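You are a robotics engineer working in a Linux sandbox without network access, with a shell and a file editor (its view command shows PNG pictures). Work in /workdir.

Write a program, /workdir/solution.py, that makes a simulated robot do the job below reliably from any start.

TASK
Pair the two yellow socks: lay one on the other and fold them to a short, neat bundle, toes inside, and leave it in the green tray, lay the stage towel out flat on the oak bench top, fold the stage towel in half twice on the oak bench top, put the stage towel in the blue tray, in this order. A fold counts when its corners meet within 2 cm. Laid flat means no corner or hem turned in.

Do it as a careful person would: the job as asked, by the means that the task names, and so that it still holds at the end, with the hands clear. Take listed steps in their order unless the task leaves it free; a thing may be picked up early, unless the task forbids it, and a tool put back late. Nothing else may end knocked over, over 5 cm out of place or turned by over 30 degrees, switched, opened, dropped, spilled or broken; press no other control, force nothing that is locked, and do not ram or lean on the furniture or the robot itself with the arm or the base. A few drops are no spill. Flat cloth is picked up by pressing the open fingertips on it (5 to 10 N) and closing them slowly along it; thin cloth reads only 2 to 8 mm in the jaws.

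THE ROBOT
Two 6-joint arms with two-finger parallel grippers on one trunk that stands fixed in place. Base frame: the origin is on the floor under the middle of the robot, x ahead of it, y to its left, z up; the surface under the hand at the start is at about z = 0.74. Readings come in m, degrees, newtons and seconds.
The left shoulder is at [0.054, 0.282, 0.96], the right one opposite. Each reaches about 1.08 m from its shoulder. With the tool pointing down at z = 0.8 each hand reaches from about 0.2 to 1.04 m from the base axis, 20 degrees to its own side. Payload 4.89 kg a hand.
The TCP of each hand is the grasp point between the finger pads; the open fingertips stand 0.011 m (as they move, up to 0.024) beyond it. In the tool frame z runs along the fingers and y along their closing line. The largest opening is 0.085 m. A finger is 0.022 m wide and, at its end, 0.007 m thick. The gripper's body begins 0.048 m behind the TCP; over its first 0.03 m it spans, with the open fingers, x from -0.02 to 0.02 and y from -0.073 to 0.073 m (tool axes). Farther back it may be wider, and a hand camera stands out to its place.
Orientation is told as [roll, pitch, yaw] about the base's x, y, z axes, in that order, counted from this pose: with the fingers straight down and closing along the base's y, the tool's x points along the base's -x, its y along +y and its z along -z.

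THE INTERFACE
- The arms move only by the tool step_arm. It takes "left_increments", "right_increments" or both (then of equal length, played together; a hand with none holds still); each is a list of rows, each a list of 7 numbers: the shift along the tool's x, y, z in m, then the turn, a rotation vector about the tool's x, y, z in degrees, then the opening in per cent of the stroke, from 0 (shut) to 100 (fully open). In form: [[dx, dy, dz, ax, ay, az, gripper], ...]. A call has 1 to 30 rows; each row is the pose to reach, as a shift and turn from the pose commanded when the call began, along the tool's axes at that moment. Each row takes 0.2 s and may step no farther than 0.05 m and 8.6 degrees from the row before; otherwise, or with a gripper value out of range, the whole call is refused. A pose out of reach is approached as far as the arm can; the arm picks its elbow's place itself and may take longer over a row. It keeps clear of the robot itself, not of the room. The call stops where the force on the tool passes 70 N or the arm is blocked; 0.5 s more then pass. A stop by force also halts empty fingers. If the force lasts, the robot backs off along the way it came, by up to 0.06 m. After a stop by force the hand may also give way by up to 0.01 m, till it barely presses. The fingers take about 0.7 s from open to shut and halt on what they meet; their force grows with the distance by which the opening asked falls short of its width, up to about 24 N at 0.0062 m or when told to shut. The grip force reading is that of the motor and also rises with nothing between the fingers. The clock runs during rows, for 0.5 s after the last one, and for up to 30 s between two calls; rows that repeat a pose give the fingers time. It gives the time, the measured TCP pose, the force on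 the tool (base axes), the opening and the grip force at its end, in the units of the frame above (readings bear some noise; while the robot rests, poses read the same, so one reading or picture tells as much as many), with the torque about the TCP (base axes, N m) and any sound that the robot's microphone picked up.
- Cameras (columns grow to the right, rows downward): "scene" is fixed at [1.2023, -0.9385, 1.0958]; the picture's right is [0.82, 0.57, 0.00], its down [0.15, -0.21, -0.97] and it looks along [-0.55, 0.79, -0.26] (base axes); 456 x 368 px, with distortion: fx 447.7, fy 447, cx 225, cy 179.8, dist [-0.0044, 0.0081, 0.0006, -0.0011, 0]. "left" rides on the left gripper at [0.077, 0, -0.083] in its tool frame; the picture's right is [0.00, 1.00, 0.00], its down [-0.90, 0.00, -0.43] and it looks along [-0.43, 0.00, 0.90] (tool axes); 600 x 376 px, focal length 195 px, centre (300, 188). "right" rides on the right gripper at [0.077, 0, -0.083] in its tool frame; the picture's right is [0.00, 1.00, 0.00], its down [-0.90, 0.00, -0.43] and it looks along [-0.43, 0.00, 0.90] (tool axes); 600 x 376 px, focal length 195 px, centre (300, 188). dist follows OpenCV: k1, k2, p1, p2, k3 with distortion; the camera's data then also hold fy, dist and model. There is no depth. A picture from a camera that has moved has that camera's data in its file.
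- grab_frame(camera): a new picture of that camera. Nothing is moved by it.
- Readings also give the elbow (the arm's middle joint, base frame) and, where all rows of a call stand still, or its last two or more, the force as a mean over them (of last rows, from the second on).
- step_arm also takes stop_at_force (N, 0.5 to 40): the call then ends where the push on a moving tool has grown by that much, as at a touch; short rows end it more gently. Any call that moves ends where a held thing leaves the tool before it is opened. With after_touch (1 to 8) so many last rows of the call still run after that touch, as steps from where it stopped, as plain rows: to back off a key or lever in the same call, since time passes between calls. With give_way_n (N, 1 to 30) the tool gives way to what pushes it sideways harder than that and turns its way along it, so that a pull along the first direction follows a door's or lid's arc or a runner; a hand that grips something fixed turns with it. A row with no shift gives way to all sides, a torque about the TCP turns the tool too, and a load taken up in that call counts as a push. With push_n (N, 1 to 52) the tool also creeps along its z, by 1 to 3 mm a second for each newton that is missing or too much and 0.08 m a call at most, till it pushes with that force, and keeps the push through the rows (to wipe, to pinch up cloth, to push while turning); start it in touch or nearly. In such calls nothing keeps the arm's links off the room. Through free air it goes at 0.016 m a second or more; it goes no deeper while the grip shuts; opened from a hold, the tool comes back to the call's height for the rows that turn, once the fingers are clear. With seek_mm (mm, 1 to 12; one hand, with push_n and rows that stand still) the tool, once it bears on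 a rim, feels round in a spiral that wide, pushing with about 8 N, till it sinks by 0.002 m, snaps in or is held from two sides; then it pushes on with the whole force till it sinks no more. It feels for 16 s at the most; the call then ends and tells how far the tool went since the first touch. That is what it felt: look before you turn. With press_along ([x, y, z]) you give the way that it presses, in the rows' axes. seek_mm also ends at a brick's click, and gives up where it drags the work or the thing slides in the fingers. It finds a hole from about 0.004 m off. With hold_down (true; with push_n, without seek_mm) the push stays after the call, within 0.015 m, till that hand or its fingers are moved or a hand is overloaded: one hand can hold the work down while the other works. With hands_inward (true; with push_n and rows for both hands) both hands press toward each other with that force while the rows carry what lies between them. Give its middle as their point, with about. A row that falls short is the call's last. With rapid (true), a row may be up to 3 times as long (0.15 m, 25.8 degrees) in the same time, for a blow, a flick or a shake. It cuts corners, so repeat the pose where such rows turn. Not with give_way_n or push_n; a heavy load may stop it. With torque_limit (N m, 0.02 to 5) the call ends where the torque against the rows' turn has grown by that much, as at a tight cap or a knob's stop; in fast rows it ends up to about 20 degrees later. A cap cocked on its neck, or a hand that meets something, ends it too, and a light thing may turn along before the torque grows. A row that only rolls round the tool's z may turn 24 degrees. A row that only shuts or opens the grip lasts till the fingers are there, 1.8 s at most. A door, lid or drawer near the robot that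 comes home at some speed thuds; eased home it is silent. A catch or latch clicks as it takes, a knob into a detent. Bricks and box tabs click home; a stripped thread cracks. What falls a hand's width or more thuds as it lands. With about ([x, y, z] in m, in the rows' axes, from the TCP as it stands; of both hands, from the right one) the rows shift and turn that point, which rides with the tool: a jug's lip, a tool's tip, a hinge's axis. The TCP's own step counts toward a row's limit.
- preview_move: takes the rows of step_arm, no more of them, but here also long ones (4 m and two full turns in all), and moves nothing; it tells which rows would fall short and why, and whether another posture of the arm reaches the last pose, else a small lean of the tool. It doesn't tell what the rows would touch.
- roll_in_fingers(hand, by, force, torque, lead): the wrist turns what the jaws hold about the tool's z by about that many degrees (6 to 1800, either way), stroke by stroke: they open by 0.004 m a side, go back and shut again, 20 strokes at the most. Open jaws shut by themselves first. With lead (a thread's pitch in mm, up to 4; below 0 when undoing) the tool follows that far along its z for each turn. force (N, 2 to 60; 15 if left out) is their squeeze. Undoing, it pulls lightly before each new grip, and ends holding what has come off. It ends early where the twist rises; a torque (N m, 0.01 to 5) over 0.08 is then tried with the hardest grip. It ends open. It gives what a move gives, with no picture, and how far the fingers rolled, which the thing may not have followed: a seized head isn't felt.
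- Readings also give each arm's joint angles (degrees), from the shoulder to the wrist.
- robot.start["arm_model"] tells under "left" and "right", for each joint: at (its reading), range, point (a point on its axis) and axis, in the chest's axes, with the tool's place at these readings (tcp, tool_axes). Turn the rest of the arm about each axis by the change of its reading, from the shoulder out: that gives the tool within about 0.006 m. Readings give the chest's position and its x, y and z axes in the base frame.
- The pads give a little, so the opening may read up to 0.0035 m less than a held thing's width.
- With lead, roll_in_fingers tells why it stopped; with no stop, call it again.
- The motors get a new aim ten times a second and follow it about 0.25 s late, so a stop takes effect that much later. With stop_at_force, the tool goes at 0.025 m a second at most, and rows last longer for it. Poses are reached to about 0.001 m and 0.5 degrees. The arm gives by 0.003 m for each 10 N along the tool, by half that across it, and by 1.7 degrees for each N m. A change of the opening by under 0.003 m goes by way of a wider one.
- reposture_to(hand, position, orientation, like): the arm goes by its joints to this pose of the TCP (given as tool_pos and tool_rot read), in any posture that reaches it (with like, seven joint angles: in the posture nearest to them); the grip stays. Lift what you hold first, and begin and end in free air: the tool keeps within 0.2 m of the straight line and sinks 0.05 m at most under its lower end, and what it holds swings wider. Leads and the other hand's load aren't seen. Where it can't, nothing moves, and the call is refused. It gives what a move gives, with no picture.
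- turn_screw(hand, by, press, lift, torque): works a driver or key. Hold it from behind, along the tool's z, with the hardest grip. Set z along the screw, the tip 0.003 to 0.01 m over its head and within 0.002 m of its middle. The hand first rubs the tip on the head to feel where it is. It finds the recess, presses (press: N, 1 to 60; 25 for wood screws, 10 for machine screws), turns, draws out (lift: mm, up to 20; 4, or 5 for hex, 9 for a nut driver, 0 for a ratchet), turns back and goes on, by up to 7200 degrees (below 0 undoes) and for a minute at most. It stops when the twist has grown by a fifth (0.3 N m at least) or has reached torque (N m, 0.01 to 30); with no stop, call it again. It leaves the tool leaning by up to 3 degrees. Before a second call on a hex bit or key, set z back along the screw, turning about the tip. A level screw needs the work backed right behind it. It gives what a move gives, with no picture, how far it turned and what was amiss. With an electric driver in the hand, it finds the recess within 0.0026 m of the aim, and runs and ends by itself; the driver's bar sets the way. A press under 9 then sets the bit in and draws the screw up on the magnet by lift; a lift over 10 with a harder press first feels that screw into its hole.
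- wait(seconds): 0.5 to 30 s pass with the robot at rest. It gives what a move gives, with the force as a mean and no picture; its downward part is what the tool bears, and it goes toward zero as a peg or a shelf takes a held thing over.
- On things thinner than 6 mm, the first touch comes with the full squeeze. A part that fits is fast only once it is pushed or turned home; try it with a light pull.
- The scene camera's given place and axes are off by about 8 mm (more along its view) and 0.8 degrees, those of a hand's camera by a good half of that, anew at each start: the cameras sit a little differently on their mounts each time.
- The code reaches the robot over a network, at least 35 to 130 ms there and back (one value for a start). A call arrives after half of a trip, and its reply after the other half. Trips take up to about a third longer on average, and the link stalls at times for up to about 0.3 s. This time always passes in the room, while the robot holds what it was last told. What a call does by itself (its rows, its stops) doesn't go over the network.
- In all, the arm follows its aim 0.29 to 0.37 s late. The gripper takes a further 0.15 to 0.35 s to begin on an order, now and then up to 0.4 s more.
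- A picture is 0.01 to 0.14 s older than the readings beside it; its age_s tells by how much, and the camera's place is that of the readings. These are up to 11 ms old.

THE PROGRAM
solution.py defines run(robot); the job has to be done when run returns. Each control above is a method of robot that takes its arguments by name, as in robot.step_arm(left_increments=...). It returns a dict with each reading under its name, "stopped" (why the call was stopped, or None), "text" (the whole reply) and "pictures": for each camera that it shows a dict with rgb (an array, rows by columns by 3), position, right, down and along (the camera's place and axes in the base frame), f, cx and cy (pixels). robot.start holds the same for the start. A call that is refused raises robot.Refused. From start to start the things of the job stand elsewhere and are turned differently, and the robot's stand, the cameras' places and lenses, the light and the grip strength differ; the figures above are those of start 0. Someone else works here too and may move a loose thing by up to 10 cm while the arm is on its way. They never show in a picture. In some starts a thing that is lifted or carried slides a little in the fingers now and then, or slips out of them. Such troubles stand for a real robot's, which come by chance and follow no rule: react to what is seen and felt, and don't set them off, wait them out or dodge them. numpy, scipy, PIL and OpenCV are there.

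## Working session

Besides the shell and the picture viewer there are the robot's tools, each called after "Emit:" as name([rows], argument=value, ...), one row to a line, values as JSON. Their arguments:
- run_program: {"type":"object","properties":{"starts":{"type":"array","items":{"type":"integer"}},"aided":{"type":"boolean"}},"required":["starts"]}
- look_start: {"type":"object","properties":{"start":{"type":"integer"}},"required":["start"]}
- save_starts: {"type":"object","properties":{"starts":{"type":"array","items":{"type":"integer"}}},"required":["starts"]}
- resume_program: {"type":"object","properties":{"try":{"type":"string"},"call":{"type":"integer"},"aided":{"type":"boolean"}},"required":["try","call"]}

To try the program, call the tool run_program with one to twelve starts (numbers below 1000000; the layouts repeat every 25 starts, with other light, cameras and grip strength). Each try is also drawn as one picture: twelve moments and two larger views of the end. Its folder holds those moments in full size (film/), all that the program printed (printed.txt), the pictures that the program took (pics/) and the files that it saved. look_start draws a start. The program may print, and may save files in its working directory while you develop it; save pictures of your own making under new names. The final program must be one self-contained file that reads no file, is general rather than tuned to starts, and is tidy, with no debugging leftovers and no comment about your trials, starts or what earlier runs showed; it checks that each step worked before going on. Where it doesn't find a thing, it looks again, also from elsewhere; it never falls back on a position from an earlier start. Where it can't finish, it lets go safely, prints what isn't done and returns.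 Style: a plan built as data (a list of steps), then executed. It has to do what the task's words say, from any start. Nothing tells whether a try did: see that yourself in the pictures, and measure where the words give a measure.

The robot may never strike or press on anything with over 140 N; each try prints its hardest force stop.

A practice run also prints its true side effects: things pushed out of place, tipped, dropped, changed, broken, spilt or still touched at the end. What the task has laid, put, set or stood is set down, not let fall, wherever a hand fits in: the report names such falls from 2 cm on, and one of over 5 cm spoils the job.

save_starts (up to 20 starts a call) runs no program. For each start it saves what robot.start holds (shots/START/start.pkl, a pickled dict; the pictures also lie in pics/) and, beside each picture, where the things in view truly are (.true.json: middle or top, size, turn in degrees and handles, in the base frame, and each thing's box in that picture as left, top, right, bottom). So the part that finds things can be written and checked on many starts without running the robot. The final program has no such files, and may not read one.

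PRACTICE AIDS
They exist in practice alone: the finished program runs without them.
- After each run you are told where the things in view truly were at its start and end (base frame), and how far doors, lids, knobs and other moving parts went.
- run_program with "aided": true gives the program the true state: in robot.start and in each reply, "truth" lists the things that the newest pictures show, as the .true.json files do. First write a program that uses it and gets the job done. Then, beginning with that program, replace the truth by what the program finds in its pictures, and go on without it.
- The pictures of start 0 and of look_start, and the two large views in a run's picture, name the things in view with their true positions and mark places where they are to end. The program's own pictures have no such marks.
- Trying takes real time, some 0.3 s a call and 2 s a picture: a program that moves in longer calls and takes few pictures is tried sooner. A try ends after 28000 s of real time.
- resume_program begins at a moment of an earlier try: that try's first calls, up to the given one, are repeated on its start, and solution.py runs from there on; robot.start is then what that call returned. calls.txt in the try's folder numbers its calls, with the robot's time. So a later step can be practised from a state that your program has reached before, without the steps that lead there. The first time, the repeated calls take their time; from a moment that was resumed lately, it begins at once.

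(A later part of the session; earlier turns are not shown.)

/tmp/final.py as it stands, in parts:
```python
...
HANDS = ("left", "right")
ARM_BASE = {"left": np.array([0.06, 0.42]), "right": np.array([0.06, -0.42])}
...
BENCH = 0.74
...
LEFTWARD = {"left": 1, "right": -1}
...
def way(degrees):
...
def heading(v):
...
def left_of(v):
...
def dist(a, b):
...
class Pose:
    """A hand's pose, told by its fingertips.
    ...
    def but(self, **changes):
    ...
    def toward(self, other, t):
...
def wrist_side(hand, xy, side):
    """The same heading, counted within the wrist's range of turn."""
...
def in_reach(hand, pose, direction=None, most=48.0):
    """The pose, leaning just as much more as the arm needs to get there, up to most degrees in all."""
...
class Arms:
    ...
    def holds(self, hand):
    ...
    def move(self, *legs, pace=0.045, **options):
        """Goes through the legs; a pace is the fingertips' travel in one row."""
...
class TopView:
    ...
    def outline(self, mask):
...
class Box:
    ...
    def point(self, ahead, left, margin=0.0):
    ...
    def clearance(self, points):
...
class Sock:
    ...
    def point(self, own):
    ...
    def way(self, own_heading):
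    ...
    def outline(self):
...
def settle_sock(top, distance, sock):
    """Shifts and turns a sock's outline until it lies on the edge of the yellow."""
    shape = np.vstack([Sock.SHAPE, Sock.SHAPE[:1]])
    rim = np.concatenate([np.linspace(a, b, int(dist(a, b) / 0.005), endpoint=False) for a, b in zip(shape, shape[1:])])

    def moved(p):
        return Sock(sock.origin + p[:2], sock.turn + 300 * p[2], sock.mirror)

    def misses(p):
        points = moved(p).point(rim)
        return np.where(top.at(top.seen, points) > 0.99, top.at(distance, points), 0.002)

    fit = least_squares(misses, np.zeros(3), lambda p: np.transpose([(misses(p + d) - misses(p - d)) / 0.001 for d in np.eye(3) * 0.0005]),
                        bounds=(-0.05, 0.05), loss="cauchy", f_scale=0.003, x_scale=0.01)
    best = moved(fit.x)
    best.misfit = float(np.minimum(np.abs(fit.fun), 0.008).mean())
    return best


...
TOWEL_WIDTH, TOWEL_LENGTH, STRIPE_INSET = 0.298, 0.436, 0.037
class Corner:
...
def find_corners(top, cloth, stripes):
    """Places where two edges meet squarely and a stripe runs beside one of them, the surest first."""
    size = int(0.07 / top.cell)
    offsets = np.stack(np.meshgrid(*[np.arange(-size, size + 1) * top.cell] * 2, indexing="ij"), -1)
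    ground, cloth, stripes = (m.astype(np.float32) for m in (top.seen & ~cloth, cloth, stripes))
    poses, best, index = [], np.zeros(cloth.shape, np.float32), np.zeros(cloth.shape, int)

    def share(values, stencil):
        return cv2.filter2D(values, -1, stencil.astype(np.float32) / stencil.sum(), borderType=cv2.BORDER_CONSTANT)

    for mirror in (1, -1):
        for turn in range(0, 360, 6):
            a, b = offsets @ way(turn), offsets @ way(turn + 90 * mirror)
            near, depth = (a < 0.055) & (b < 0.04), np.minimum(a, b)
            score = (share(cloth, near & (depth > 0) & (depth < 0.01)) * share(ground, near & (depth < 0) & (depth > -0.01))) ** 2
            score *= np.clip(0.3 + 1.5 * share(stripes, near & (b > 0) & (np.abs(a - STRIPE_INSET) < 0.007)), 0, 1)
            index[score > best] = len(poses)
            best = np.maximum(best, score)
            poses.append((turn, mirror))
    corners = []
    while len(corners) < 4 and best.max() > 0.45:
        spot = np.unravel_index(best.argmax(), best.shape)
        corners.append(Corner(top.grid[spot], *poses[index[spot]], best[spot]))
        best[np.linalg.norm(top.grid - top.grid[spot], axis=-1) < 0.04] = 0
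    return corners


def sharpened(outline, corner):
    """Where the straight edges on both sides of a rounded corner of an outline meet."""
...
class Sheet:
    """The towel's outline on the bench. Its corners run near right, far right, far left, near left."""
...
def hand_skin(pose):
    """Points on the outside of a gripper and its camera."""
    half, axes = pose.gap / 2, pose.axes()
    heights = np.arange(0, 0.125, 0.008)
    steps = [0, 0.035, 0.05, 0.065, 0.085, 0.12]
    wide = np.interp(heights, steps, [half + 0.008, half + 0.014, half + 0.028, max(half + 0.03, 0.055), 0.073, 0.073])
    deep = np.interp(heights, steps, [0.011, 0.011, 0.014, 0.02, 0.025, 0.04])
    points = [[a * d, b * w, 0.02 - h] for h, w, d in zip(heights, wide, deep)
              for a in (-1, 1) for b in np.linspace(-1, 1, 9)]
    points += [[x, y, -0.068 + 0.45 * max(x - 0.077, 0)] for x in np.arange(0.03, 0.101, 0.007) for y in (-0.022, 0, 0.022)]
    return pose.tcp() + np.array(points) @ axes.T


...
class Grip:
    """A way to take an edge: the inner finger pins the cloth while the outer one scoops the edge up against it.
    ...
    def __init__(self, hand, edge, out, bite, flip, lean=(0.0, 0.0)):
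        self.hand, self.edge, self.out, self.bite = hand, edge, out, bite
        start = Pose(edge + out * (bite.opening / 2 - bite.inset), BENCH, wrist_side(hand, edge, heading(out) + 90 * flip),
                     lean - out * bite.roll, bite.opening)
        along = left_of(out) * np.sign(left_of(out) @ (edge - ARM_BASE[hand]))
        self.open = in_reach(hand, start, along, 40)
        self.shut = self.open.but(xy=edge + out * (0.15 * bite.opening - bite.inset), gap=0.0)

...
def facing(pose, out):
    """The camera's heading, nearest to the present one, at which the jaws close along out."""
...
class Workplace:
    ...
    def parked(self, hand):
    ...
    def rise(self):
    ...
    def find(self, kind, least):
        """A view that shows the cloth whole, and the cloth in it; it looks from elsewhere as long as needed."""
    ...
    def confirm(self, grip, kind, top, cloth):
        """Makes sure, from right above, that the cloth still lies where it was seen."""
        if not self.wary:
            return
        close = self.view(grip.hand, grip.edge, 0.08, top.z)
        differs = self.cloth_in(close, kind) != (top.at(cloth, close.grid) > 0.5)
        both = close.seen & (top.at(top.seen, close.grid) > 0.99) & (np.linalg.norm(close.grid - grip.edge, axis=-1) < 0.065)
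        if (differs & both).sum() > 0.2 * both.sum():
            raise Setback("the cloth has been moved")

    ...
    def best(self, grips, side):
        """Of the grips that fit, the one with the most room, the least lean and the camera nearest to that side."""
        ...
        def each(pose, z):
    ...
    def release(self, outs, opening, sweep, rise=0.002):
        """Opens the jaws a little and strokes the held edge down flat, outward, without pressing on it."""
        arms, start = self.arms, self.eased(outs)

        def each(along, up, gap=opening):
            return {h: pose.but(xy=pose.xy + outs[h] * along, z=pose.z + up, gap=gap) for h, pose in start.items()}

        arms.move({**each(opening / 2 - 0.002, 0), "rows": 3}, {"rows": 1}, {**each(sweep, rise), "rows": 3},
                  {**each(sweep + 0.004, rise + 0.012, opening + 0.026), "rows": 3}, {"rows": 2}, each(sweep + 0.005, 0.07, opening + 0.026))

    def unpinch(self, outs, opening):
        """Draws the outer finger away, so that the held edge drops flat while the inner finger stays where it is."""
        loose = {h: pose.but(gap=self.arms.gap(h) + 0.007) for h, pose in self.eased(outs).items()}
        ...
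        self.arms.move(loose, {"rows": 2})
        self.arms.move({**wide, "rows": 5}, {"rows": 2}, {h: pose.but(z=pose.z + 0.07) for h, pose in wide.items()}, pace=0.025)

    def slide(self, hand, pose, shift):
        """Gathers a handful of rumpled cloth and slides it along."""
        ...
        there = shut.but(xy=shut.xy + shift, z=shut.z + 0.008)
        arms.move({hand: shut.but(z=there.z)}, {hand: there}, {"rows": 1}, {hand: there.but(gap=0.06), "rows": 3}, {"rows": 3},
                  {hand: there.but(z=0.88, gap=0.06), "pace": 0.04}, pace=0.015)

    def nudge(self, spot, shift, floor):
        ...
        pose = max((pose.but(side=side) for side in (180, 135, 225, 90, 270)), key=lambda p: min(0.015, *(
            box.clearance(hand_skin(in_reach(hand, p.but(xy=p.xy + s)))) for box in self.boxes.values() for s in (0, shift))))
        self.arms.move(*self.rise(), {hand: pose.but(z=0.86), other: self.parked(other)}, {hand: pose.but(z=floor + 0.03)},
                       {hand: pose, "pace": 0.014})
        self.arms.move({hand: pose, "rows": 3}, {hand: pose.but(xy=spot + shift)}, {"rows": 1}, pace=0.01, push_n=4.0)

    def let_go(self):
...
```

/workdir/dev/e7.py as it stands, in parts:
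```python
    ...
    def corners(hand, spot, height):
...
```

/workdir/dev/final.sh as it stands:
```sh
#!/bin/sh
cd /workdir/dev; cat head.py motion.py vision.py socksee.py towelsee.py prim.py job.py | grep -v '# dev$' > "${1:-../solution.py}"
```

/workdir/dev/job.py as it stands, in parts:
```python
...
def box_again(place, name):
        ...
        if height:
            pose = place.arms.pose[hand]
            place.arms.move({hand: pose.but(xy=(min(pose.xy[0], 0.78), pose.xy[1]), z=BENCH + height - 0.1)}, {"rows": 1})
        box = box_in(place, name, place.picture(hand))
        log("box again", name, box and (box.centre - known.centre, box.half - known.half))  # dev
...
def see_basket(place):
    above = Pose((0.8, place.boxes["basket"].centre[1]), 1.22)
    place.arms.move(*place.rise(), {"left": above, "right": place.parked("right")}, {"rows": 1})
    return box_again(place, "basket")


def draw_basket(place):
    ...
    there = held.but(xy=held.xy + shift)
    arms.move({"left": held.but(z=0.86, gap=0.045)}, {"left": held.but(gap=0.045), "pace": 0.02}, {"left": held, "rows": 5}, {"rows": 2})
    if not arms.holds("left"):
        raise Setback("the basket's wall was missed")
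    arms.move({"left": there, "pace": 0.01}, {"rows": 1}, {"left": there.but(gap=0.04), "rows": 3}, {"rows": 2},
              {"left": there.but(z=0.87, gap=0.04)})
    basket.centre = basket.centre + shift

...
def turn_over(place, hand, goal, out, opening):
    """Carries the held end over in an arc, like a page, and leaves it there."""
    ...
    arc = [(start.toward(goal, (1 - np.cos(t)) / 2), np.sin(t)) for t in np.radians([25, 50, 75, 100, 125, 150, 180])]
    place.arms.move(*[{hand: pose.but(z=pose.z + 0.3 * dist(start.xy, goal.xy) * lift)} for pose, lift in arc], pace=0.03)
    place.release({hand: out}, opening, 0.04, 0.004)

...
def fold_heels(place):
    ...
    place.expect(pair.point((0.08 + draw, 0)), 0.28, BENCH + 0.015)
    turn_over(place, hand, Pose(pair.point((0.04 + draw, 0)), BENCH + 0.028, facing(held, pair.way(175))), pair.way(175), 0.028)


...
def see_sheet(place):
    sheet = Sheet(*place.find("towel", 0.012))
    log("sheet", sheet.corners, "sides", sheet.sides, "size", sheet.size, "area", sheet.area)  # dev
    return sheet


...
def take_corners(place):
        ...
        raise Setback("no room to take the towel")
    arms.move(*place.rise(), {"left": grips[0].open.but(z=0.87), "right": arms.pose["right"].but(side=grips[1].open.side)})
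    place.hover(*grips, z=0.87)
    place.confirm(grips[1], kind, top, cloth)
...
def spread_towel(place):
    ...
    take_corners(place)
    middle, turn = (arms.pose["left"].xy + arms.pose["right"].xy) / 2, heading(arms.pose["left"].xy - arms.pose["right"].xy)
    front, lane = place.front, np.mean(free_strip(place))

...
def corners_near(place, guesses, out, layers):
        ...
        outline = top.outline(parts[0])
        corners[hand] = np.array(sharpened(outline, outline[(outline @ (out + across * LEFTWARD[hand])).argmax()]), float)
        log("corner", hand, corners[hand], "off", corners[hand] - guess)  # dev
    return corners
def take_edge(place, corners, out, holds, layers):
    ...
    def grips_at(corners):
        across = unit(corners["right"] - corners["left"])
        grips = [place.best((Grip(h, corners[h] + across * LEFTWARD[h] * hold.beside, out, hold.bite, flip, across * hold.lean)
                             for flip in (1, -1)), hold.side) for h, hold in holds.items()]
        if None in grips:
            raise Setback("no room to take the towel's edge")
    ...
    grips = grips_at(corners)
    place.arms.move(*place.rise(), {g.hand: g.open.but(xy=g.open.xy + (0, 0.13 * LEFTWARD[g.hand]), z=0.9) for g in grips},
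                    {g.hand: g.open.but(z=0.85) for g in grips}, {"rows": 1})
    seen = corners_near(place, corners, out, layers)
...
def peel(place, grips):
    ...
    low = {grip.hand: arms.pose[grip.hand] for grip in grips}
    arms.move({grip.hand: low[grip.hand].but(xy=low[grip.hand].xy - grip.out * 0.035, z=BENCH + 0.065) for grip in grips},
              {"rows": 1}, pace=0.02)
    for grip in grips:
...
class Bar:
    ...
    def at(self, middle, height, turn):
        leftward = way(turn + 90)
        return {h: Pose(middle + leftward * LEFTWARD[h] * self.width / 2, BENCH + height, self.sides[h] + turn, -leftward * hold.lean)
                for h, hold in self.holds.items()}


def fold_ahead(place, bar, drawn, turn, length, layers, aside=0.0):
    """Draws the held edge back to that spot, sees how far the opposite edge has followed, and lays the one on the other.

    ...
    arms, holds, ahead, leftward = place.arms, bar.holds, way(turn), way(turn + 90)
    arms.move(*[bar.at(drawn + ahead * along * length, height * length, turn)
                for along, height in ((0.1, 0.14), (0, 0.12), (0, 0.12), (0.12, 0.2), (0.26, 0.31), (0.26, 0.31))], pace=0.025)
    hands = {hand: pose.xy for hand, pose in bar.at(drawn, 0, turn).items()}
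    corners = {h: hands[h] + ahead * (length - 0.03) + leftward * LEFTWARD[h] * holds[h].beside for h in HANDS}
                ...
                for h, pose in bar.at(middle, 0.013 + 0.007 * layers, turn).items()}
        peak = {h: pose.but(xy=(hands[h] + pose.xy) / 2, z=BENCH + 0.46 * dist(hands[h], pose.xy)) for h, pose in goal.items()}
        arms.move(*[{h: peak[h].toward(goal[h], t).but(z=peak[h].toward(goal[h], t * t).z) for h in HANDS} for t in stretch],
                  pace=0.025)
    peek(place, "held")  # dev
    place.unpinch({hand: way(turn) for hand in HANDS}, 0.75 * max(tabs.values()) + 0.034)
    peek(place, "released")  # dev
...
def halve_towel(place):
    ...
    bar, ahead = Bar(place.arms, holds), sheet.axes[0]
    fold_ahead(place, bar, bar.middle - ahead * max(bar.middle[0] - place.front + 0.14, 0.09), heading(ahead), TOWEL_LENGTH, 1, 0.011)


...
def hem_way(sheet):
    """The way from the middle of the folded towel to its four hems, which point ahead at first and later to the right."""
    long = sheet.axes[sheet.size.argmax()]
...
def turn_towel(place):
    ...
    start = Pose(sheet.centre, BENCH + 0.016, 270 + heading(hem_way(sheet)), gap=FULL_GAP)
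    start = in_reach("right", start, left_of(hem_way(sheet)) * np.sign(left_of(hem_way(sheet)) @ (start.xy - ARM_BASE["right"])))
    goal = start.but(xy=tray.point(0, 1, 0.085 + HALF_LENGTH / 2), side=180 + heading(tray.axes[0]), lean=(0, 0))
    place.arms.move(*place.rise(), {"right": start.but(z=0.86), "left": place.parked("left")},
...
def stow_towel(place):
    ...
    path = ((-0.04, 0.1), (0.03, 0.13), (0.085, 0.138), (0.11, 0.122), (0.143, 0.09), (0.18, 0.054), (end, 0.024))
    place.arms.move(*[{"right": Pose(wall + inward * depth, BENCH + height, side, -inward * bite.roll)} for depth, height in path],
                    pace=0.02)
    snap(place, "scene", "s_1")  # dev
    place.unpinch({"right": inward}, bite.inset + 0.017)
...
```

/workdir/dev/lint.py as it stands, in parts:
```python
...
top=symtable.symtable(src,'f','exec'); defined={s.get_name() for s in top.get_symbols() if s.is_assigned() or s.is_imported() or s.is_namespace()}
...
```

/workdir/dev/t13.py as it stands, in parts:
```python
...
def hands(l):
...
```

```bash
cd /workdir/dev; for f in socksee towelsee prim job; do cp $f.py old/${f}_pre49.py; done; cat > rewrap.py <<'EOF'
def sub(path, pairs):
    s = open(path).read()
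    for a, b in pairs:
        assert s.count(a) == 1, (path, a, s.count(a))
        s = s.replace(a, b)
    open(path, "w").write(s)

sub("socksee.py", [
('''    fit = least_squares(misses, np.zeros(3), lambda p: np.transpose([(misses(p + d) - misses(p - d)) / 0.001 for d in np.eye(3) * 0.0005]),
                        bounds=(-0.05, 0.05), loss="cauchy", f_scale=0.003, x_scale=0.01)
''', '''    def slopes(p):
        return np.transpose([(misses(p + d) - misses(p - d)) / 0.001 for d in np.eye(3) * 0.0005])

    fit = least_squares(misses, np.zeros(3), slopes, bounds=(-0.05, 0.05), loss="cauchy", f_scale=0.003, x_scale=0.01)
''')])
sub("towelsee.py", [
('''            score = (share(cloth, near & (depth > 0) & (depth < 0.01)) * share(ground, near & (depth < 0) & (depth > -0.01))) ** 2
''', '''            rim = near & (np.abs(depth) < 0.01)
            score = (share(cloth, rim & (depth > 0)) * share(ground, rim & (depth < 0))) ** 2
''')])
sub("prim.py", [
('''    points += [[x, y, -0.068 + 0.45 * max(x - 0.077, 0)] for x in np.arange(0.03, 0.101, 0.007) for y in (-0.022, 0, 0.022)]
''', '''    points += [[x, y, -0.068 + 0.45 * max(x - 0.077, 0)]
               for x in np.arange(0.03, 0.101, 0.007) for y in (-0.022, 0, 0.022)]
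'''),
('''        start = Pose(edge + out * (bite.opening / 2 - bite.inset), BENCH, wrist_side(hand, edge, heading(out) + 90 * flip),
                     lean - out * bite.roll, bite.opening)
''', '''        start = Pose(edge + out * (bite.opening / 2 - bite.inset), BENCH,
                     wrist_side(hand, edge, heading(out) + 90 * flip), lean - out * bite.roll, bite.opening)
'''),
('''        both = close.seen & (top.at(top.seen, close.grid) > 0.99) & (np.linalg.norm(close.grid - grip.edge, axis=-1) < 0.065)
''', '''        near = np.linalg.norm(close.grid - grip.edge, axis=-1) < 0.065
        both = near & close.seen & (top.at(top.seen, close.grid) > 0.99)
'''),
('''"rows": 3}, {"rows": 2}, each(sweep + 0.005, 0.07, opening + 0.026))
''', '''"rows": 3}, {"rows": 2},
                  each(sweep + 0.005, 0.07, opening + 0.026))
'''),
('''        self.arms.move({**wide, "rows": 5}, {"rows": 2}, {h: pose.but(z=pose.z + 0.07) for h, pose in wide.items()}, pace=0.025)
''', '''        self.arms.move({**wide, "rows": 5}, {"rows": 2}, {h: pose.but(z=pose.z + 0.07) for h, pose in wide.items()},
                       pace=0.025)
'''),
('''        arms.move({hand: shut.but(z=there.z)}, {hand: there}, {"rows": 1}, {hand: there.but(gap=0.06), "rows": 3}, {"rows": 3},
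                  {hand: there.but(z=0.88, gap=0.06), "pace": 0.04}, pace=0.015)
''', '''        arms.move({hand: shut.but(z=there.z)}, {hand: there}, {"rows": 1}, {hand: there.but(gap=0.06), "rows": 3},
                  {"rows": 3}, {hand: there.but(z=0.88, gap=0.06), "pace": 0.04}, pace=0.015)
'''),
('''            box.clearance(hand_skin(in_reach(hand, p.but(xy=p.xy + s)))) for box in self.boxes.values() for s in (0, shift))))
        self.arms.move(*self.rise(), {hand: pose.but(z=0.86), other: self.parked(other)}, {hand: pose.but(z=floor + 0.03)},
                       {hand: pose, "pace": 0.014})
''', '''            box.clearance(hand_skin(in_reach(hand, p.but(xy=p.xy + s))))
            for box in self.boxes.values() for s in (0, shift))))
        self.arms.move(*self.rise(), {hand: pose.but(z=0.86), other: self.parked(other)},
                       {hand: pose.but(z=floor + 0.03)}, {hand: pose, "pace": 0.014})
'''),
])
sub("job.py", [
('''            place.arms.move({hand: pose.but(xy=(min(pose.xy[0], 0.78), pose.xy[1]), z=BENCH + height - 0.1)}, {"rows": 1})
''', '''            viewpoint = pose.but(xy=(min(pose.xy[0], 0.78), pose.xy[1]), z=BENCH + height - 0.1)
            place.arms.move({hand: viewpoint}, {"rows": 1})
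'''),
('''"pace": 0.02}, {"left": held, "rows": 5}, {"rows": 2})
''', '''"pace": 0.02},
              {"left": held, "rows": 5}, {"rows": 2})
'''),
('''    place.arms.move(*[{hand: pose.but(z=pose.z + 0.3 * dist(start.xy, goal.xy) * lift)} for pose, lift in arc], pace=0.03)
''', '''    height = 0.3 * dist(start.xy, goal.xy)
    place.arms.move(*[{hand: pose.but(z=pose.z + height * lift)} for pose, lift in arc], pace=0.03)
'''),
('''    turn_over(place, hand, Pose(pair.point((0.04 + draw, 0)), BENCH + 0.028, facing(held, pair.way(175))), pair.way(175), 0.028)
''', '''    out = pair.way(175)
    turn_over(place, hand, Pose(pair.point((0.04 + draw, 0)), BENCH + 0.028, facing(held, out)), out, 0.028)
'''),
('''    arms.move(*place.rise(), {"left": grips[0].open.but(z=0.87), "right": arms.pose["right"].but(side=grips[1].open.side)})
''', '''    arms.move(*place.rise(),
              {"left": grips[0].open.but(z=0.87), "right": arms.pose["right"].but(side=grips[1].open.side)})
'''),
('''    middle, turn = (arms.pose["left"].xy + arms.pose["right"].xy) / 2, heading(arms.pose["left"].xy - arms.pose["right"].xy)
''', '''    left, right = (arms.pose[hand].xy for hand in HANDS)
    middle, turn = (left + right) / 2, heading(left - right)
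'''),
('''        corners[hand] = np.array(sharpened(outline, outline[(outline @ (out + across * LEFTWARD[hand])).argmax()]), float)
''', '''        tip = outline[(outline @ (out + across * LEFTWARD[hand])).argmax()]
        corners[hand] = np.array(sharpened(outline, tip), float)
'''),
('''        grips = [place.best((Grip(h, corners[h] + across * LEFTWARD[h] * hold.beside, out, hold.bite, flip, across * hold.lean)
                             for flip in (1, -1)), hold.side) for h, hold in holds.items()]
''', '''        grips = [place.best((Grip(h, corners[h] + across * LEFTWARD[h] * hold.beside, out, hold.bite, flip,
                                  across * hold.lean) for flip in (1, -1)), hold.side) for h, hold in holds.items()]
'''),
('''    place.arms.move(*place.rise(), {g.hand: g.open.but(xy=g.open.xy + (0, 0.13 * LEFTWARD[g.hand]), z=0.9) for g in grips},
''', '''    place.arms.move(*place.rise(),
                    {g.hand: g.open.but(xy=g.open.xy + (0, 0.13 * LEFTWARD[g.hand]), z=0.9) for g in grips},
'''),
('''    arms.move({grip.hand: low[grip.hand].but(xy=low[grip.hand].xy - grip.out * 0.035, z=BENCH + 0.065) for grip in grips},
''', '''    arms.move({g.hand: low[g.hand].but(xy=low[g.hand].xy - g.out * 0.035, z=BENCH + 0.065) for g in grips},
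'''),
('''        return {h: Pose(middle + leftward * LEFTWARD[h] * self.width / 2, BENCH + height, self.sides[h] + turn, -leftward * hold.lean)
                for h, hold in self.holds.items()}
''', '''        return {h: Pose(middle + leftward * LEFTWARD[h] * self.width / 2, BENCH + height, self.sides[h] + turn,
                        -leftward * hold.lean) for h, hold in self.holds.items()}
'''),
('''"""Draws the held edge back to that spot, sees how far the opposite edge has followed, and lays the one on the other.''',
 '''"""Draws the held edge back to that spot, sees how far the opposite edge has followed, and lays one on the other.'''),
('''    arms.move(*[bar.at(drawn + ahead * along * length, height * length, turn)
                for along, height in ((0.1, 0.14), (0, 0.12), (0, 0.12), (0.12, 0.2), (0.26, 0.31), (0.26, 0.31))], pace=0.025)
''', '''    path = ((0.1, 0.14), (0, 0.12), (0, 0.12), (0.12, 0.2), (0.26, 0.31), (0.26, 0.31))
    arms.move(*[bar.at(drawn + ahead * along * length, height * length, turn) for along, height in path], pace=0.025)
'''),
('''        peak = {h: pose.but(xy=(hands[h] + pose.xy) / 2, z=BENCH + 0.46 * dist(hands[h], pose.xy)) for h, pose in goal.items()}
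        arms.move(*[{h: peak[h].toward(goal[h], t).but(z=peak[h].toward(goal[h], t * t).z) for h in HANDS} for t in stretch],
                  pace=0.025)
''', '''        peak = {h: pose.but(xy=(hands[h] + pose.xy) / 2, z=BENCH + 0.46 * dist(hands[h], pose.xy))
                for h, pose in goal.items()}
        arms.move(*[{h: peak[h].toward(goal[h], t).but(z=peak[h].toward(goal[h], t * t).z) for h in HANDS}
                    for t in stretch], pace=0.025)
'''),
('''    fold_ahead(place, bar, bar.middle - ahead * max(bar.middle[0] - place.front + 0.14, 0.09), heading(ahead), TOWEL_LENGTH, 1, 0.011)
''', '''    draw = max(bar.middle[0] - place.front + 0.14, 0.09)
    fold_ahead(place, bar, bar.middle - ahead * draw, heading(ahead), TOWEL_LENGTH, 1, 0.011)
'''),
('''"""The way from the middle of the folded towel to its four hems, which point ahead at first and later to the right."""''',
 '''"""The way from the folded towel's middle to its four hems, which point ahead at first and later to the right."""'''),
('''    start = in_reach("right", start, left_of(hem_way(sheet)) * np.sign(left_of(hem_way(sheet)) @ (start.xy - ARM_BASE["right"])))
''', '''    across = left_of(hem_way(sheet))
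    start = in_reach("right", start, across * np.sign(across @ (start.xy - ARM_BASE["right"])))
'''),
('''    place.arms.move(*[{"right": Pose(wall + inward * depth, BENCH + height, side, -inward * bite.roll)} for depth, height in path],
                    pace=0.02)
''', '''    place.arms.move(*[{"right": Pose(wall + inward * depth, BENCH + height, side, -inward * bite.roll)}
                      for depth, height in path], pace=0.02)
'''),
('''    sheet = Sheet(*place.find("towel", 0.012))
    log("sheet", sheet.corners, "sides", sheet.sides, "size", sheet.size, "area", sheet.area)  # dev
    return sheet
''', '''    return Sheet(*place.find("towel", 0.012))
'''),
])
EOF
python3 rewrap.py && ./final.sh && python3 lint.py ../solution.py; diff /tmp/final.py ../solution.py | head -170
```

```text
1493 lines; longest 120 0
450,451c450,453
<     fit = least_squares(misses, np.zeros(3), lambda p: np.transpose([(misses(p + d) - misses(p - d)) / 0.001 for d in np.eye(3) * 0.0005]),
<                         bounds=(-0.05, 0.05), loss="cauchy", f_scale=0.003, x_scale=0.01)
---
>     def slopes(p):
>         return np.transpose([(misses(p + d) - misses(p - d)) / 0.001 for d in np.eye(3) * 0.0005])
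> 
>     fit = least_squares(misses, np.zeros(3), slopes, bounds=(-0.05, 0.05), loss="cauchy", f_scale=0.003, x_scale=0.01)
522c524,525
<             score = (share(cloth, near & (depth > 0) & (depth < 0.01)) * share(ground, near & (depth < 0) & (depth > -0.01))) ** 2
---
>             rim = near & (np.abs(depth) < 0.01)
>             score = (share(cloth, rim & (depth > 0)) * share(ground, rim & (depth < 0))) ** 2
586c589,590
<     points += [[x, y, -0.068 + 0.45 * max(x - 0.077, 0)] for x in np.arange(0.03, 0.101, 0.007) for y in (-0.022, 0, 0.022)]
---
>     points += [[x, y, -0.068 + 0.45 * max(x - 0.077, 0)]
>                for x in np.arange(0.03, 0.101, 0.007) for y in (-0.022, 0, 0.022)]
602,603c606,607
<         start = Pose(edge + out * (bite.opening / 2 - bite.inset), BENCH, wrist_side(hand, edge, heading(out) + 90 * flip),
<                      lean - out * bite.roll, bite.opening)
---
>         start = Pose(edge + out * (bite.opening / 2 - bite.inset), BENCH,
>                      wrist_side(hand, edge, heading(out) + 90 * flip), lean - out * bite.roll, bite.opening)
709c713,714
<         both = close.seen & (top.at(top.seen, close.grid) > 0.99) & (np.linalg.norm(close.grid - grip.edge, axis=-1) < 0.065)
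---
>         near = np.linalg.norm(close.grid - grip.edge, axis=-1) < 0.065
>         both = near & close.seen & (top.at(top.seen, close.grid) > 0.99)
760c765,766
<                   {**each(sweep + 0.004, rise + 0.012, opening + 0.026), "rows": 3}, {"rows": 2}, each(sweep + 0.005, 0.07, opening + 0.026))
---
>                   {**each(sweep + 0.004, rise + 0.012, opening + 0.026), "rows": 3}, {"rows": 2},
>                   each(sweep + 0.005, 0.07, opening + 0.026))
767c773,774
<         self.arms.move({**wide, "rows": 5}, {"rows": 2}, {h: pose.but(z=pose.z + 0.07) for h, pose in wide.items()}, pace=0.025)
---
>         self.arms.move({**wide, "rows": 5}, {"rows": 2}, {h: pose.but(z=pose.z + 0.07) for h, pose in wide.items()},
>                        pace=0.025)
777,778c784,785
<         arms.move({hand: shut.but(z=there.z)}, {hand: there}, {"rows": 1}, {hand: there.but(gap=0.06), "rows": 3}, {"rows": 3},
<                   {hand: there.but(z=0.88, gap=0.06), "pace": 0.04}, pace=0.015)
---
>         arms.move({hand: shut.but(z=there.z)}, {hand: there}, {"rows": 1}, {hand: there.but(gap=0.06), "rows": 3},
>                   {"rows": 3}, {hand: there.but(z=0.88, gap=0.06), "pace": 0.04}, pace=0.015)
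785,787c792,795
<             box.clearance(hand_skin(in_reach(hand, p.but(xy=p.xy + s)))) for box in self.boxes.values() for s in (0, shift))))
<         self.arms.move(*self.rise(), {hand: pose.but(z=0.86), other: self.parked(other)}, {hand: pose.but(z=floor + 0.03)},
<                        {hand: pose, "pace": 0.014})
---
>             box.clearance(hand_skin(in_reach(hand, p.but(xy=p.xy + s))))
>             for box in self.boxes.values() for s in (0, shift))))
>         self.arms.move(*self.rise(), {hand: pose.but(z=0.86), other: self.parked(other)},
>                        {hand: pose.but(z=floor + 0.03)}, {hand: pose, "pace": 0.014})
862c870,871
<             place.arms.move({hand: pose.but(xy=(min(pose.xy[0], 0.78), pose.xy[1]), z=BENCH + height - 0.1)}, {"rows": 1})
---
>             viewpoint = pose.but(xy=(min(pose.xy[0], 0.78), pose.xy[1]), z=BENCH + height - 0.1)
>             place.arms.move({hand: viewpoint}, {"rows": 1})
886c895,896
<     arms.move({"left": held.but(z=0.86, gap=0.045)}, {"left": held.but(gap=0.045), "pace": 0.02}, {"left": held, "rows": 5}, {"rows": 2})
---
>     arms.move({"left": held.but(z=0.86, gap=0.045)}, {"left": held.but(gap=0.045), "pace": 0.02},
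>               {"left": held, "rows": 5}, {"rows": 2})
1019c1029,1030
<     place.arms.move(*[{hand: pose.but(z=pose.z + 0.3 * dist(start.xy, goal.xy) * lift)} for pose, lift in arc], pace=0.03)
---
>     height = 0.3 * dist(start.xy, goal.xy)
>     place.arms.move(*[{hand: pose.but(z=pose.z + height * lift)} for pose, lift in arc], pace=0.03)
1080c1091,1092
<     turn_over(place, hand, Pose(pair.point((0.04 + draw, 0)), BENCH + 0.028, facing(held, pair.way(175))), pair.way(175), 0.028)
---
>     out = pair.way(175)
>     turn_over(place, hand, Pose(pair.point((0.04 + draw, 0)), BENCH + 0.028, facing(held, out)), out, 0.028)
1120,1121c1132
<     sheet = Sheet(*place.find("towel", 0.012))
<     return sheet
---
>     return Sheet(*place.find("towel", 0.012))
1189c1200,1201
<     arms.move(*place.rise(), {"left": grips[0].open.but(z=0.87), "right": arms.pose["right"].but(side=grips[1].open.side)})
---
>     arms.move(*place.rise(),
>               {"left": grips[0].open.but(z=0.87), "right": arms.pose["right"].but(side=grips[1].open.side)})
1199c1211,1212
<     middle, turn = (arms.pose["left"].xy + arms.pose["right"].xy) / 2, heading(arms.pose["left"].xy - arms.pose["right"].xy)
---
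>     left, right = (arms.pose[hand].xy for hand in HANDS)
>     middle, turn = (left + right) / 2, heading(left - right)
1235c1248,1249
<         corners[hand] = np.array(sharpened(outline, outline[(outline @ (out + across * LEFTWARD[hand])).argmax()]), float)
---
>         tip = outline[(outline @ (out + across * LEFTWARD[hand])).argmax()]
>         corners[hand] = np.array(sharpened(outline, tip), float)
1243,1244c1257,1258
<         grips = [place.best((Grip(h, corners[h] + across * LEFTWARD[h] * hold.beside, out, hold.bite, flip, across * hold.lean)
<                              for flip in (1, -1)), hold.side) for h, hold in holds.items()]
---
>         grips = [place.best((Grip(h, corners[h] + across * LEFTWARD[h] * hold.beside, out, hold.bite, flip,
>                                   across * hold.lean) for flip in (1, -1)), hold.side) for h, hold in holds.items()]
1250c1264,1265
<     place.arms.move(*place.rise(), {g.hand: g.open.but(xy=g.open.xy + (0, 0.13 * LEFTWARD[g.hand]), z=0.9) for g in grips},
---
>     place.arms.move(*place.rise(),
>                     {g.hand: g.open.but(xy=g.open.xy + (0, 0.13 * LEFTWARD[g.hand]), z=0.9) for g in grips},
1265c1280
<     arms.move({grip.hand: low[grip.hand].but(xy=low[grip.hand].xy - grip.out * 0.035, z=BENCH + 0.065) for grip in grips},
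---
>     arms.move({g.hand: low[g.hand].but(xy=low[g.hand].xy - g.out * 0.035, z=BENCH + 0.065) for g in grips},
1287,1288c1302,1303
<         return {h: Pose(middle + leftward * LEFTWARD[h] * self.width / 2, BENCH + height, self.sides[h] + turn, -leftward * hold.lean)
<                 for h, hold in self.holds.items()}
---
>         return {h: Pose(middle + leftward * LEFTWARD[h] * self.width / 2, BENCH + height, self.sides[h] + turn,
>                         -leftward * hold.lean) for h, hold in self.holds.items()}
1292c1307
<     """Draws the held edge back to that spot, sees how far the opposite edge has followed, and lays the one on the other.
---
>     """Draws the held edge back to that spot, sees how far the opposite edge has followed, and lays one on the other.
1297,1298c1312,1313
<     arms.move(*[bar.at(drawn + ahead * along * length, height * length, turn)
<                 for along, height in ((0.1, 0.14), (0, 0.12), (0, 0.12), (0.12, 0.2), (0.26, 0.31), (0.26, 0.31))], pace=0.025)
---
>     path = ((0.1, 0.14), (0, 0.12), (0, 0.12), (0.12, 0.2), (0.26, 0.31), (0.26, 0.31))
>     arms.move(*[bar.at(drawn + ahead * along * length, height * length, turn) for along, height in path], pace=0.025)
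1308,1310c1323,1326
<         peak = {h: pose.but(xy=(hands[h] + pose.xy) / 2, z=BENCH + 0.46 * dist(hands[h], pose.xy)) for h, pose in goal.items()}
<         arms.move(*[{h: peak[h].toward(goal[h], t).but(z=peak[h].toward(goal[h], t * t).z) for h in HANDS} for t in stretch],
<                   pace=0.025)
---
>         peak = {h: pose.but(xy=(hands[h] + pose.xy) / 2, z=BENCH + 0.46 * dist(hands[h], pose.xy))
>                 for h, pose in goal.items()}
>         arms.move(*[{h: peak[h].toward(goal[h], t).but(z=peak[h].toward(goal[h], t * t).z) for h in HANDS}
>                     for t in stretch], pace=0.025)
1327c1343,1344
<     fold_ahead(place, bar, bar.middle - ahead * max(bar.middle[0] - place.front + 0.14, 0.09), heading(ahead), TOWEL_LENGTH, 1, 0.011)
---
>     draw = max(bar.middle[0] - place.front + 0.14, 0.09)
>     fold_ahead(place, bar, bar.middle - ahead * draw, heading(ahead), TOWEL_LENGTH, 1, 0.011)
1370c1387
<     """The way from the middle of the folded towel to its four hems, which point ahead at first and later to the right."""
---
>     """The way from the folded towel's middle to its four hems, which point ahead at first and later to the right."""
1384c1401,1402
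<     start = in_reach("right", start, left_of(hem_way(sheet)) * np.sign(left_of(hem_way(sheet)) @ (start.xy - ARM_BASE["right"])))
---
>     across = left_of(hem_way(sheet))
>     start = in_reach("right", start, across * np.sign(across @ (start.xy - ARM_BASE["right"])))
1415,1416c1433,1434
<     place.arms.move(*[{"right": Pose(wall + inward * depth, BENCH + height, side, -inward * bite.roll)} for depth, height in path],
<                     pace=0.02)
---
>     place.arms.move(*[{"right": Pose(wall + inward * depth, BENCH + height, side, -inward * bite.roll)}
>                       for depth, height in path], pace=0.02)
```

Emit:
run_program(starts=[215,216,217,218,219,220,221,222,223,224,229,231], aided=false)

```text
start 215: the program ran to its end; ended at 249 s after 137 calls; force stops 0; side effects: none; picture: runs/049_start215/film.png
truly, at the start (base frame, m): green tray inside top [0.937, -0.519, 0.744], turned -98.0 degrees; yellow sock middle [0.729, -0.159, 0.742]; yellow sock middle [0.94, -0.173, 0.743]; stage towel middle [0.809, 0.252, 0.767]; oak bench top top [0.949, -0.3, 0.74], turned -90.0 degrees; blue tray inside top [0.701, -0.606, 0.744], turned -87.0 degrees; blue tray middle [0.701, -0.606, 0.757], turned -87.0 degrees; grey basket middle [0.829, 0.238, 0.775], turned -97.0 degrees; green tray middle [0.937, -0.519, 0.757], turned -98.0 degrees
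truly, at the end (base frame, m): yellow sock middle [0.936, -0.521, 0.758]; yellow sock middle [0.943, -0.521, 0.759]; stage towel middle [0.7, -0.605, 0.756]; oak bench top top [0.949, -0.3, 0.74], turned -90.0 degrees; blue tray inside top [0.701, -0.606, 0.744], turned -87.0 degrees; blue tray middle [0.701, -0.606, 0.757], turned -87.0 degrees; grey basket middle [0.828, 0.24, 0.775], turned -97.0 degrees

start 216: the program ran to its end; ended at 269 s after 145 calls; force stops 0; side effects: none; picture: runs/049_start216/film.png
truly, at the start (base frame, m): green tray inside top [0.93, -0.512, 0.744], turned -92.0 degrees; yellow sock middle [0.68, -0.193, 0.742]; yellow sock middle [0.891, -0.151, 0.743]; stage towel middle [0.809, 0.252, 0.768]; oak bench top top [0.949, -0.3, 0.74], turned -90.0 degrees; blue tray inside top [0.696, -0.563, 0.744], turned -85.0 degrees; grey basket middle [0.828, 0.259, 0.775], turned -88.0 degrees
truly, at the end (base frame, m): green tray inside top [0.93, -0.512, 0.744], turned -92.0 degrees; yellow sock middle [0.933, -0.514, 0.76]; yellow sock middle [0.939, -0.516, 0.76]; stage towel middle [0.698, -0.567, 0.755]; oak bench top top [0.949, -0.3, 0.74], turned -90.0 degrees; blue tray inside top [0.696, -0.563, 0.744], turned -85.0 degrees; blue tray middle [0.696, -0.563, 0.757], turned -85.0 degrees; grey basket middle [0.83, 0.258, 0.775], turned -88.0 degrees

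start 217: the program ran to its end; ended at 263 s after 142 calls; force stops 0; side effects: none; picture: runs/049_start217/film.png
truly, at the start (base frame, m): green tray inside top [0.945, -0.352, 0.744], turned -98.0 degrees; yellow sock middle [0.73, -0.098, 0.742]; yellow sock middle [0.939, -0.063, 0.743]; stage towel middle [0.809, 0.352, 0.768]; oak bench top top [0.949, -0.2, 0.74], turned -90.0 degrees; blue tray inside top [0.709, -0.496, 0.744], turned -88.0 degrees; grey basket middle [0.813, 0.326, 0.775], turned -86.0 degrees; blue tray middle [0.709, -0.496, 0.757], turned -88.0 degrees
truly, at the end (base frame, m): yellow sock middle [0.945, -0.356, 0.759]; yellow sock middle [0.95, -0.358, 0.76]; stage towel middle [0.708, -0.492, 0.755]; oak bench top top [0.949, -0.2, 0.74], turned -90.0 degrees; blue tray inside top [0.709, -0.496, 0.744], turned -88.0 degrees; blue tray middle [0.709, -0.496, 0.757], turned -88.0 degrees; grey basket middle [0.811, 0.336, 0.775], turned -85.0 degrees

start 218: the program ran to its end; ended at 288 s after 150 calls; force stops 0; side effects: none; picture: runs/049_start218/film.png
truly, at the start (base frame, m): green tray inside top [0.935, -0.43, 0.744], turned -93.0 degrees; yellow sock middle [0.89, -0.065, 0.742]; yellow sock middle [0.73, -0.059, 0.743]; stage towel middle [0.808, 0.352, 0.767]; oak bench top top [0.949, -0.2, 0.74], turned -90.0 degrees; blue tray inside top [0.705, -0.476, 0.744], turned -88.0 degrees; grey basket middle [0.834, 0.341, 0.775], turned -94.0 degrees
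truly, at the end (base frame, m): green tray inside top [0.935, -0.43, 0.744], turned -93.0 degrees; yellow sock middle [0.929, -0.434, 0.758]; yellow sock middle [0.92, -0.434, 0.759]; stage towel middle [0.702, -0.47, 0.756]; oak bench top top [0.949, -0.2, 0.74], turned -90.0 degrees; blue tray inside top [0.705, -0.476, 0.744], turned -88.0 degrees; blue tray middle [0.705, -0.476, 0.757], turned -88.0 degrees; grey basket middle [0.834, 0.341, 0.775], turned -94.0 degrees

start 219: the program ran to its end; ended at 280 s after 143 calls; force stops 0; side effects: none; picture: runs/049_start219/film.png
truly, at the start (base frame, m): green tray inside top [0.943, -0.372, 0.744], turned -94.0 degrees; yellow sock middle [0.939, 0.017, 0.742]; yellow sock middle [0.68, -0.041, 0.743]; stage towel middle [0.809, 0.403, 0.768]; oak bench top top [0.949, -0.15, 0.74], turned -90.0 degrees; blue tray inside top [0.691, -0.416, 0.744], turned -90.0 degrees; blue tray middle [0.691, -0.416, 0.757], turned -90.0 degrees; grey basket middle [0.852, 0.404, 0.775], turned -90.0 degrees
truly, at the end (base frame, m): green tray inside top [0.943, -0.372, 0.744], turned -94.0 degrees; yellow sock middle [0.939, -0.372, 0.759]; yellow sock middle [0.945, -0.373, 0.758]; stage towel middle [0.689, -0.418, 0.756]; oak bench top top [0.949, -0.15, 0.74], turned -90.0 degrees; blue tray inside top [0.691, -0.416, 0.744], turned -90.0 degrees; blue tray middle [0.691, -0.416, 0.757], turned -90.0 degrees; grey basket middle [0.84, 0.394, 0.775], turned -90.0 degrees

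start 220: the program ran to its end; ended at 278 s after 141 calls; force stops 0; side effects: none; picture: runs/049_start220/film.png
truly, at the start (base frame, m): green tray inside top [0.936, -0.431, 0.744], turned -91.0 degrees; yellow sock middle [0.891, -0.078, 0.742]; yellow sock middle [0.729, -0.05, 0.743]; stage towel middle [0.809, 0.352, 0.767]; oak bench top top [0.949, -0.2, 0.74], turned -90.0 degrees; blue tray inside top [0.704, -0.49, 0.744], turned -90.0 degrees; grey basket middle [0.846, 0.329, 0.775], turned -88.0 degrees
truly, at the end (base frame, m): yellow sock middle [0.942, -0.424, 0.76]; yellow sock middle [0.939, -0.426, 0.76]; stage towel middle [0.705, -0.489, 0.756]; oak bench top top [0.949, -0.2, 0.74], turned -90.0 degrees; blue tray inside top [0.704, -0.49, 0.744], turned -90.0 degrees; blue tray middle [0.704, -0.49, 0.757], turned -90.0 degrees; grey basket middle [0.852, 0.327, 0.775], turned -87.0 degrees

start 221: the program ran to its end; ended at 268 s after 141 calls; force stops 0; side effects: none; picture: runs/049_start221/film.png
truly, at the start (base frame, m): green tray inside top [0.942, -0.393, 0.744], turned -87.0 degrees; yellow sock middle [0.73, -0.06, 0.742]; yellow sock middle [0.94, -0.051, 0.743]; stage towel middle [0.809, 0.353, 0.768]; oak bench top top [0.949, -0.2, 0.74], turned -90.0 degrees; blue tray inside top [0.699, -0.416, 0.744], turned -90.0 degrees; grey basket middle [0.818, 0.352, 0.775], turned -95.0 degrees; blue tray middle [0.699, -0.416, 0.757], turned -90.0 degrees
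truly, at the end (base frame, m): green tray inside top [0.942, -0.393, 0.744], turned -87.0 degrees; yellow sock middle [0.937, -0.394, 0.759]; yellow sock middle [0.94, -0.395, 0.759]; stage towel middle [0.697, -0.421, 0.756]; oak bench top top [0.949, -0.2, 0.74], turned -90.0 degrees; blue tray inside top [0.699, -0.416, 0.744], turned -90.0 degrees; blue tray middle [0.699, -0.416, 0.757], turned -90.0 degrees; grey basket middle [0.815, 0.353, 0.775], turned -96.0 degrees

start 222: the program ran to its end; ended at 272 s after 142 calls; force stops 0; side effects: none; picture: runs/049_start222/film.png
truly, at the start (base frame, m): green tray inside top [0.93, -0.418, 0.744], turned -94.0 degrees; yellow sock middle [0.681, -0.082, 0.742]; yellow sock middle [0.939, -0.074, 0.743]; stage towel middle [0.81, 0.353, 0.767]; oak bench top top [0.949, -0.2, 0.74], turned -90.0 degrees; blue tray inside top [0.687, -0.449, 0.744], turned -88.0 degrees; blue tray middle [0.687, -0.449, 0.757], turned -88.0 degrees; grey basket middle [0.815, 0.356, 0.775], turned -90.0 degrees
truly, at the end (base frame, m): yellow sock middle [0.927, -0.415, 0.759]; yellow sock middle [0.923, -0.417, 0.76]; stage towel middle [0.684, -0.452, 0.755]; oak bench top top [0.949, -0.2, 0.74], turned -90.0 degrees; blue tray inside top [0.687, -0.449, 0.744], turned -88.0 degrees; blue tray middle [0.687, -0.449, 0.757], turned -88.0 degrees; grey basket middle [0.811, 0.355, 0.775], turned -91.0 degrees

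start 223: the program ran to its end; ended at 259 s after 141 calls; force stops 0; side effects: none; picture: runs/049_start223/film.png
truly, at the start (base frame, m): green tray inside top [0.944, -0.47, 0.744], turned -84.0 degrees; yellow sock middle [0.891, -0.095, 0.742]; yellow sock middle [0.68, -0.134, 0.743]; stage towel middle [0.808, 0.302, 0.768]; oak bench top top [0.95, -0.25, 0.74], turned -90.0 degrees; blue tray inside top [0.698, -0.552, 0.744], turned -89.0 degrees; blue tray middle [0.698, -0.552, 0.757], turned -89.0 degrees
truly, at the end (base frame, m): yellow sock middle [0.935, -0.469, 0.76]; yellow sock middle [0.93, -0.468, 0.76]; stage towel middle [0.694, -0.556, 0.755]; oak bench top top [0.95, -0.25, 0.74], turned -90.0 degrees; blue tray inside top [0.698, -0.552, 0.744], turned -89.0 degrees; blue tray middle [0.698, -0.552, 0.757], turned -89.0 degrees; grey basket middle [0.827, 0.326, 0.775], turned -89.0 degrees

start 224: the program ran to its end; ended at 282 s after 146 calls; force stops 0; side effects: none; picture: runs/049_start224/film.png
truly, at the start (base frame, m): green tray inside top [0.93, -0.38, 0.744], turned -90.0 degrees; yellow sock middle [0.729, -0.028, 0.742]; yellow sock middle [0.94, -0.012, 0.743]; stage towel middle [0.809, 0.402, 0.767]; oak bench top top [0.949, -0.15, 0.74], turned -90.0 degrees; blue tray inside top [0.707, -0.427, 0.744], turned -92.0 degrees; grey basket middle [0.816, 0.407, 0.775], turned -89.0 degrees; blue tray middle [0.707, -0.427, 0.757], turned -92.0 degrees
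truly, at the end (base frame, m): green tray inside top [0.93, -0.38, 0.744], turned -90.0 degrees; yellow sock middle [0.933, -0.365, 0.759]; yellow sock middle [0.94, -0.365, 0.759]; stage towel middle [0.711, -0.416, 0.757]; oak bench top top [0.949, -0.15, 0.74], turned -90.0 degrees; blue tray inside top [0.707, -0.427, 0.744], turned -92.0 degrees; blue tray middle [0.707, -0.427, 0.757], turned -92.0 degrees; grey basket middle [0.825, 0.406, 0.775], turned -89.0 degrees

start 229: the program ran to its end; ended at 262 s after 141 calls; force stops 0; side effects: none; picture: runs/049_start229/film.png
truly, at the start (base frame, m): green tray inside top [0.924, -0.422, 0.744], turned -91.0 degrees; yellow sock middle [0.729, -0.055, 0.742]; yellow sock middle [0.891, -0.069, 0.743]; stage towel middle [0.808, 0.353, 0.767]; oak bench top top [0.949, -0.2, 0.74], turned -90.0 degrees; blue tray inside top [0.701, -0.424, 0.744], turned -88.0 degrees; blue tray middle [0.701, -0.424, 0.757], turned -88.0 degrees; grey basket middle [0.848, 0.371, 0.775], turned -91.0 degrees; green tray middle [0.924, -0.422, 0.757], turned -91.0 degrees
truly, at the end (base frame, m): green tray inside top [0.924, -0.422, 0.744], turned -91.0 degrees; yellow sock middle [0.912, -0.425, 0.76]; yellow sock middle [0.915, -0.426, 0.759]; stage towel middle [0.702, -0.42, 0.756]; oak bench top top [0.949, -0.2, 0.74], turned -90.0 degrees; blue tray inside top [0.701, -0.424, 0.744], turned -88.0 degrees; blue tray middle [0.701, -0.424, 0.757], turned -88.0 degrees; grey basket middle [0.848, 0.371, 0.775], turned -91.0 degrees

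start 231: the program ran to its end; ended at 280 s after 141 calls; force stops 0; side effects: none; picture: runs/049_start231/film.png
truly, at the start (base frame, m): green tray inside top [0.928, -0.433, 0.744], turned -80.0 degrees; yellow sock middle [0.68, -0.08, 0.742]; yellow sock middle [0.939, -0.068, 0.742]; stage towel middle [0.809, 0.352, 0.768]; oak bench top top [0.949, -0.2, 0.74], turned -90.0 degrees; blue tray inside top [0.686, -0.483, 0.744], turned -91.0 degrees; grey basket middle [0.815, 0.314, 0.775], turned -86.0 degrees; blue tray middle [0.686, -0.483, 0.757], turned -91.0 degrees
truly, at the end (base frame, m): green tray inside top [0.928, -0.433, 0.744], turned -80.0 degrees; yellow sock middle [0.935, -0.437, 0.76]; yellow sock middle [0.934, -0.436, 0.76]; stage towel middle [0.69, -0.484, 0.756]; oak bench top top [0.949, -0.2, 0.74], turned -90.0 degrees; blue tray inside top [0.686, -0.483, 0.744], turned -91.0 degrees; blue tray middle [0.686, -0.483, 0.757], turned -91.0 degrees; grey basket middle [0.814, 0.314, 0.775], turned -86.0 degrees
```

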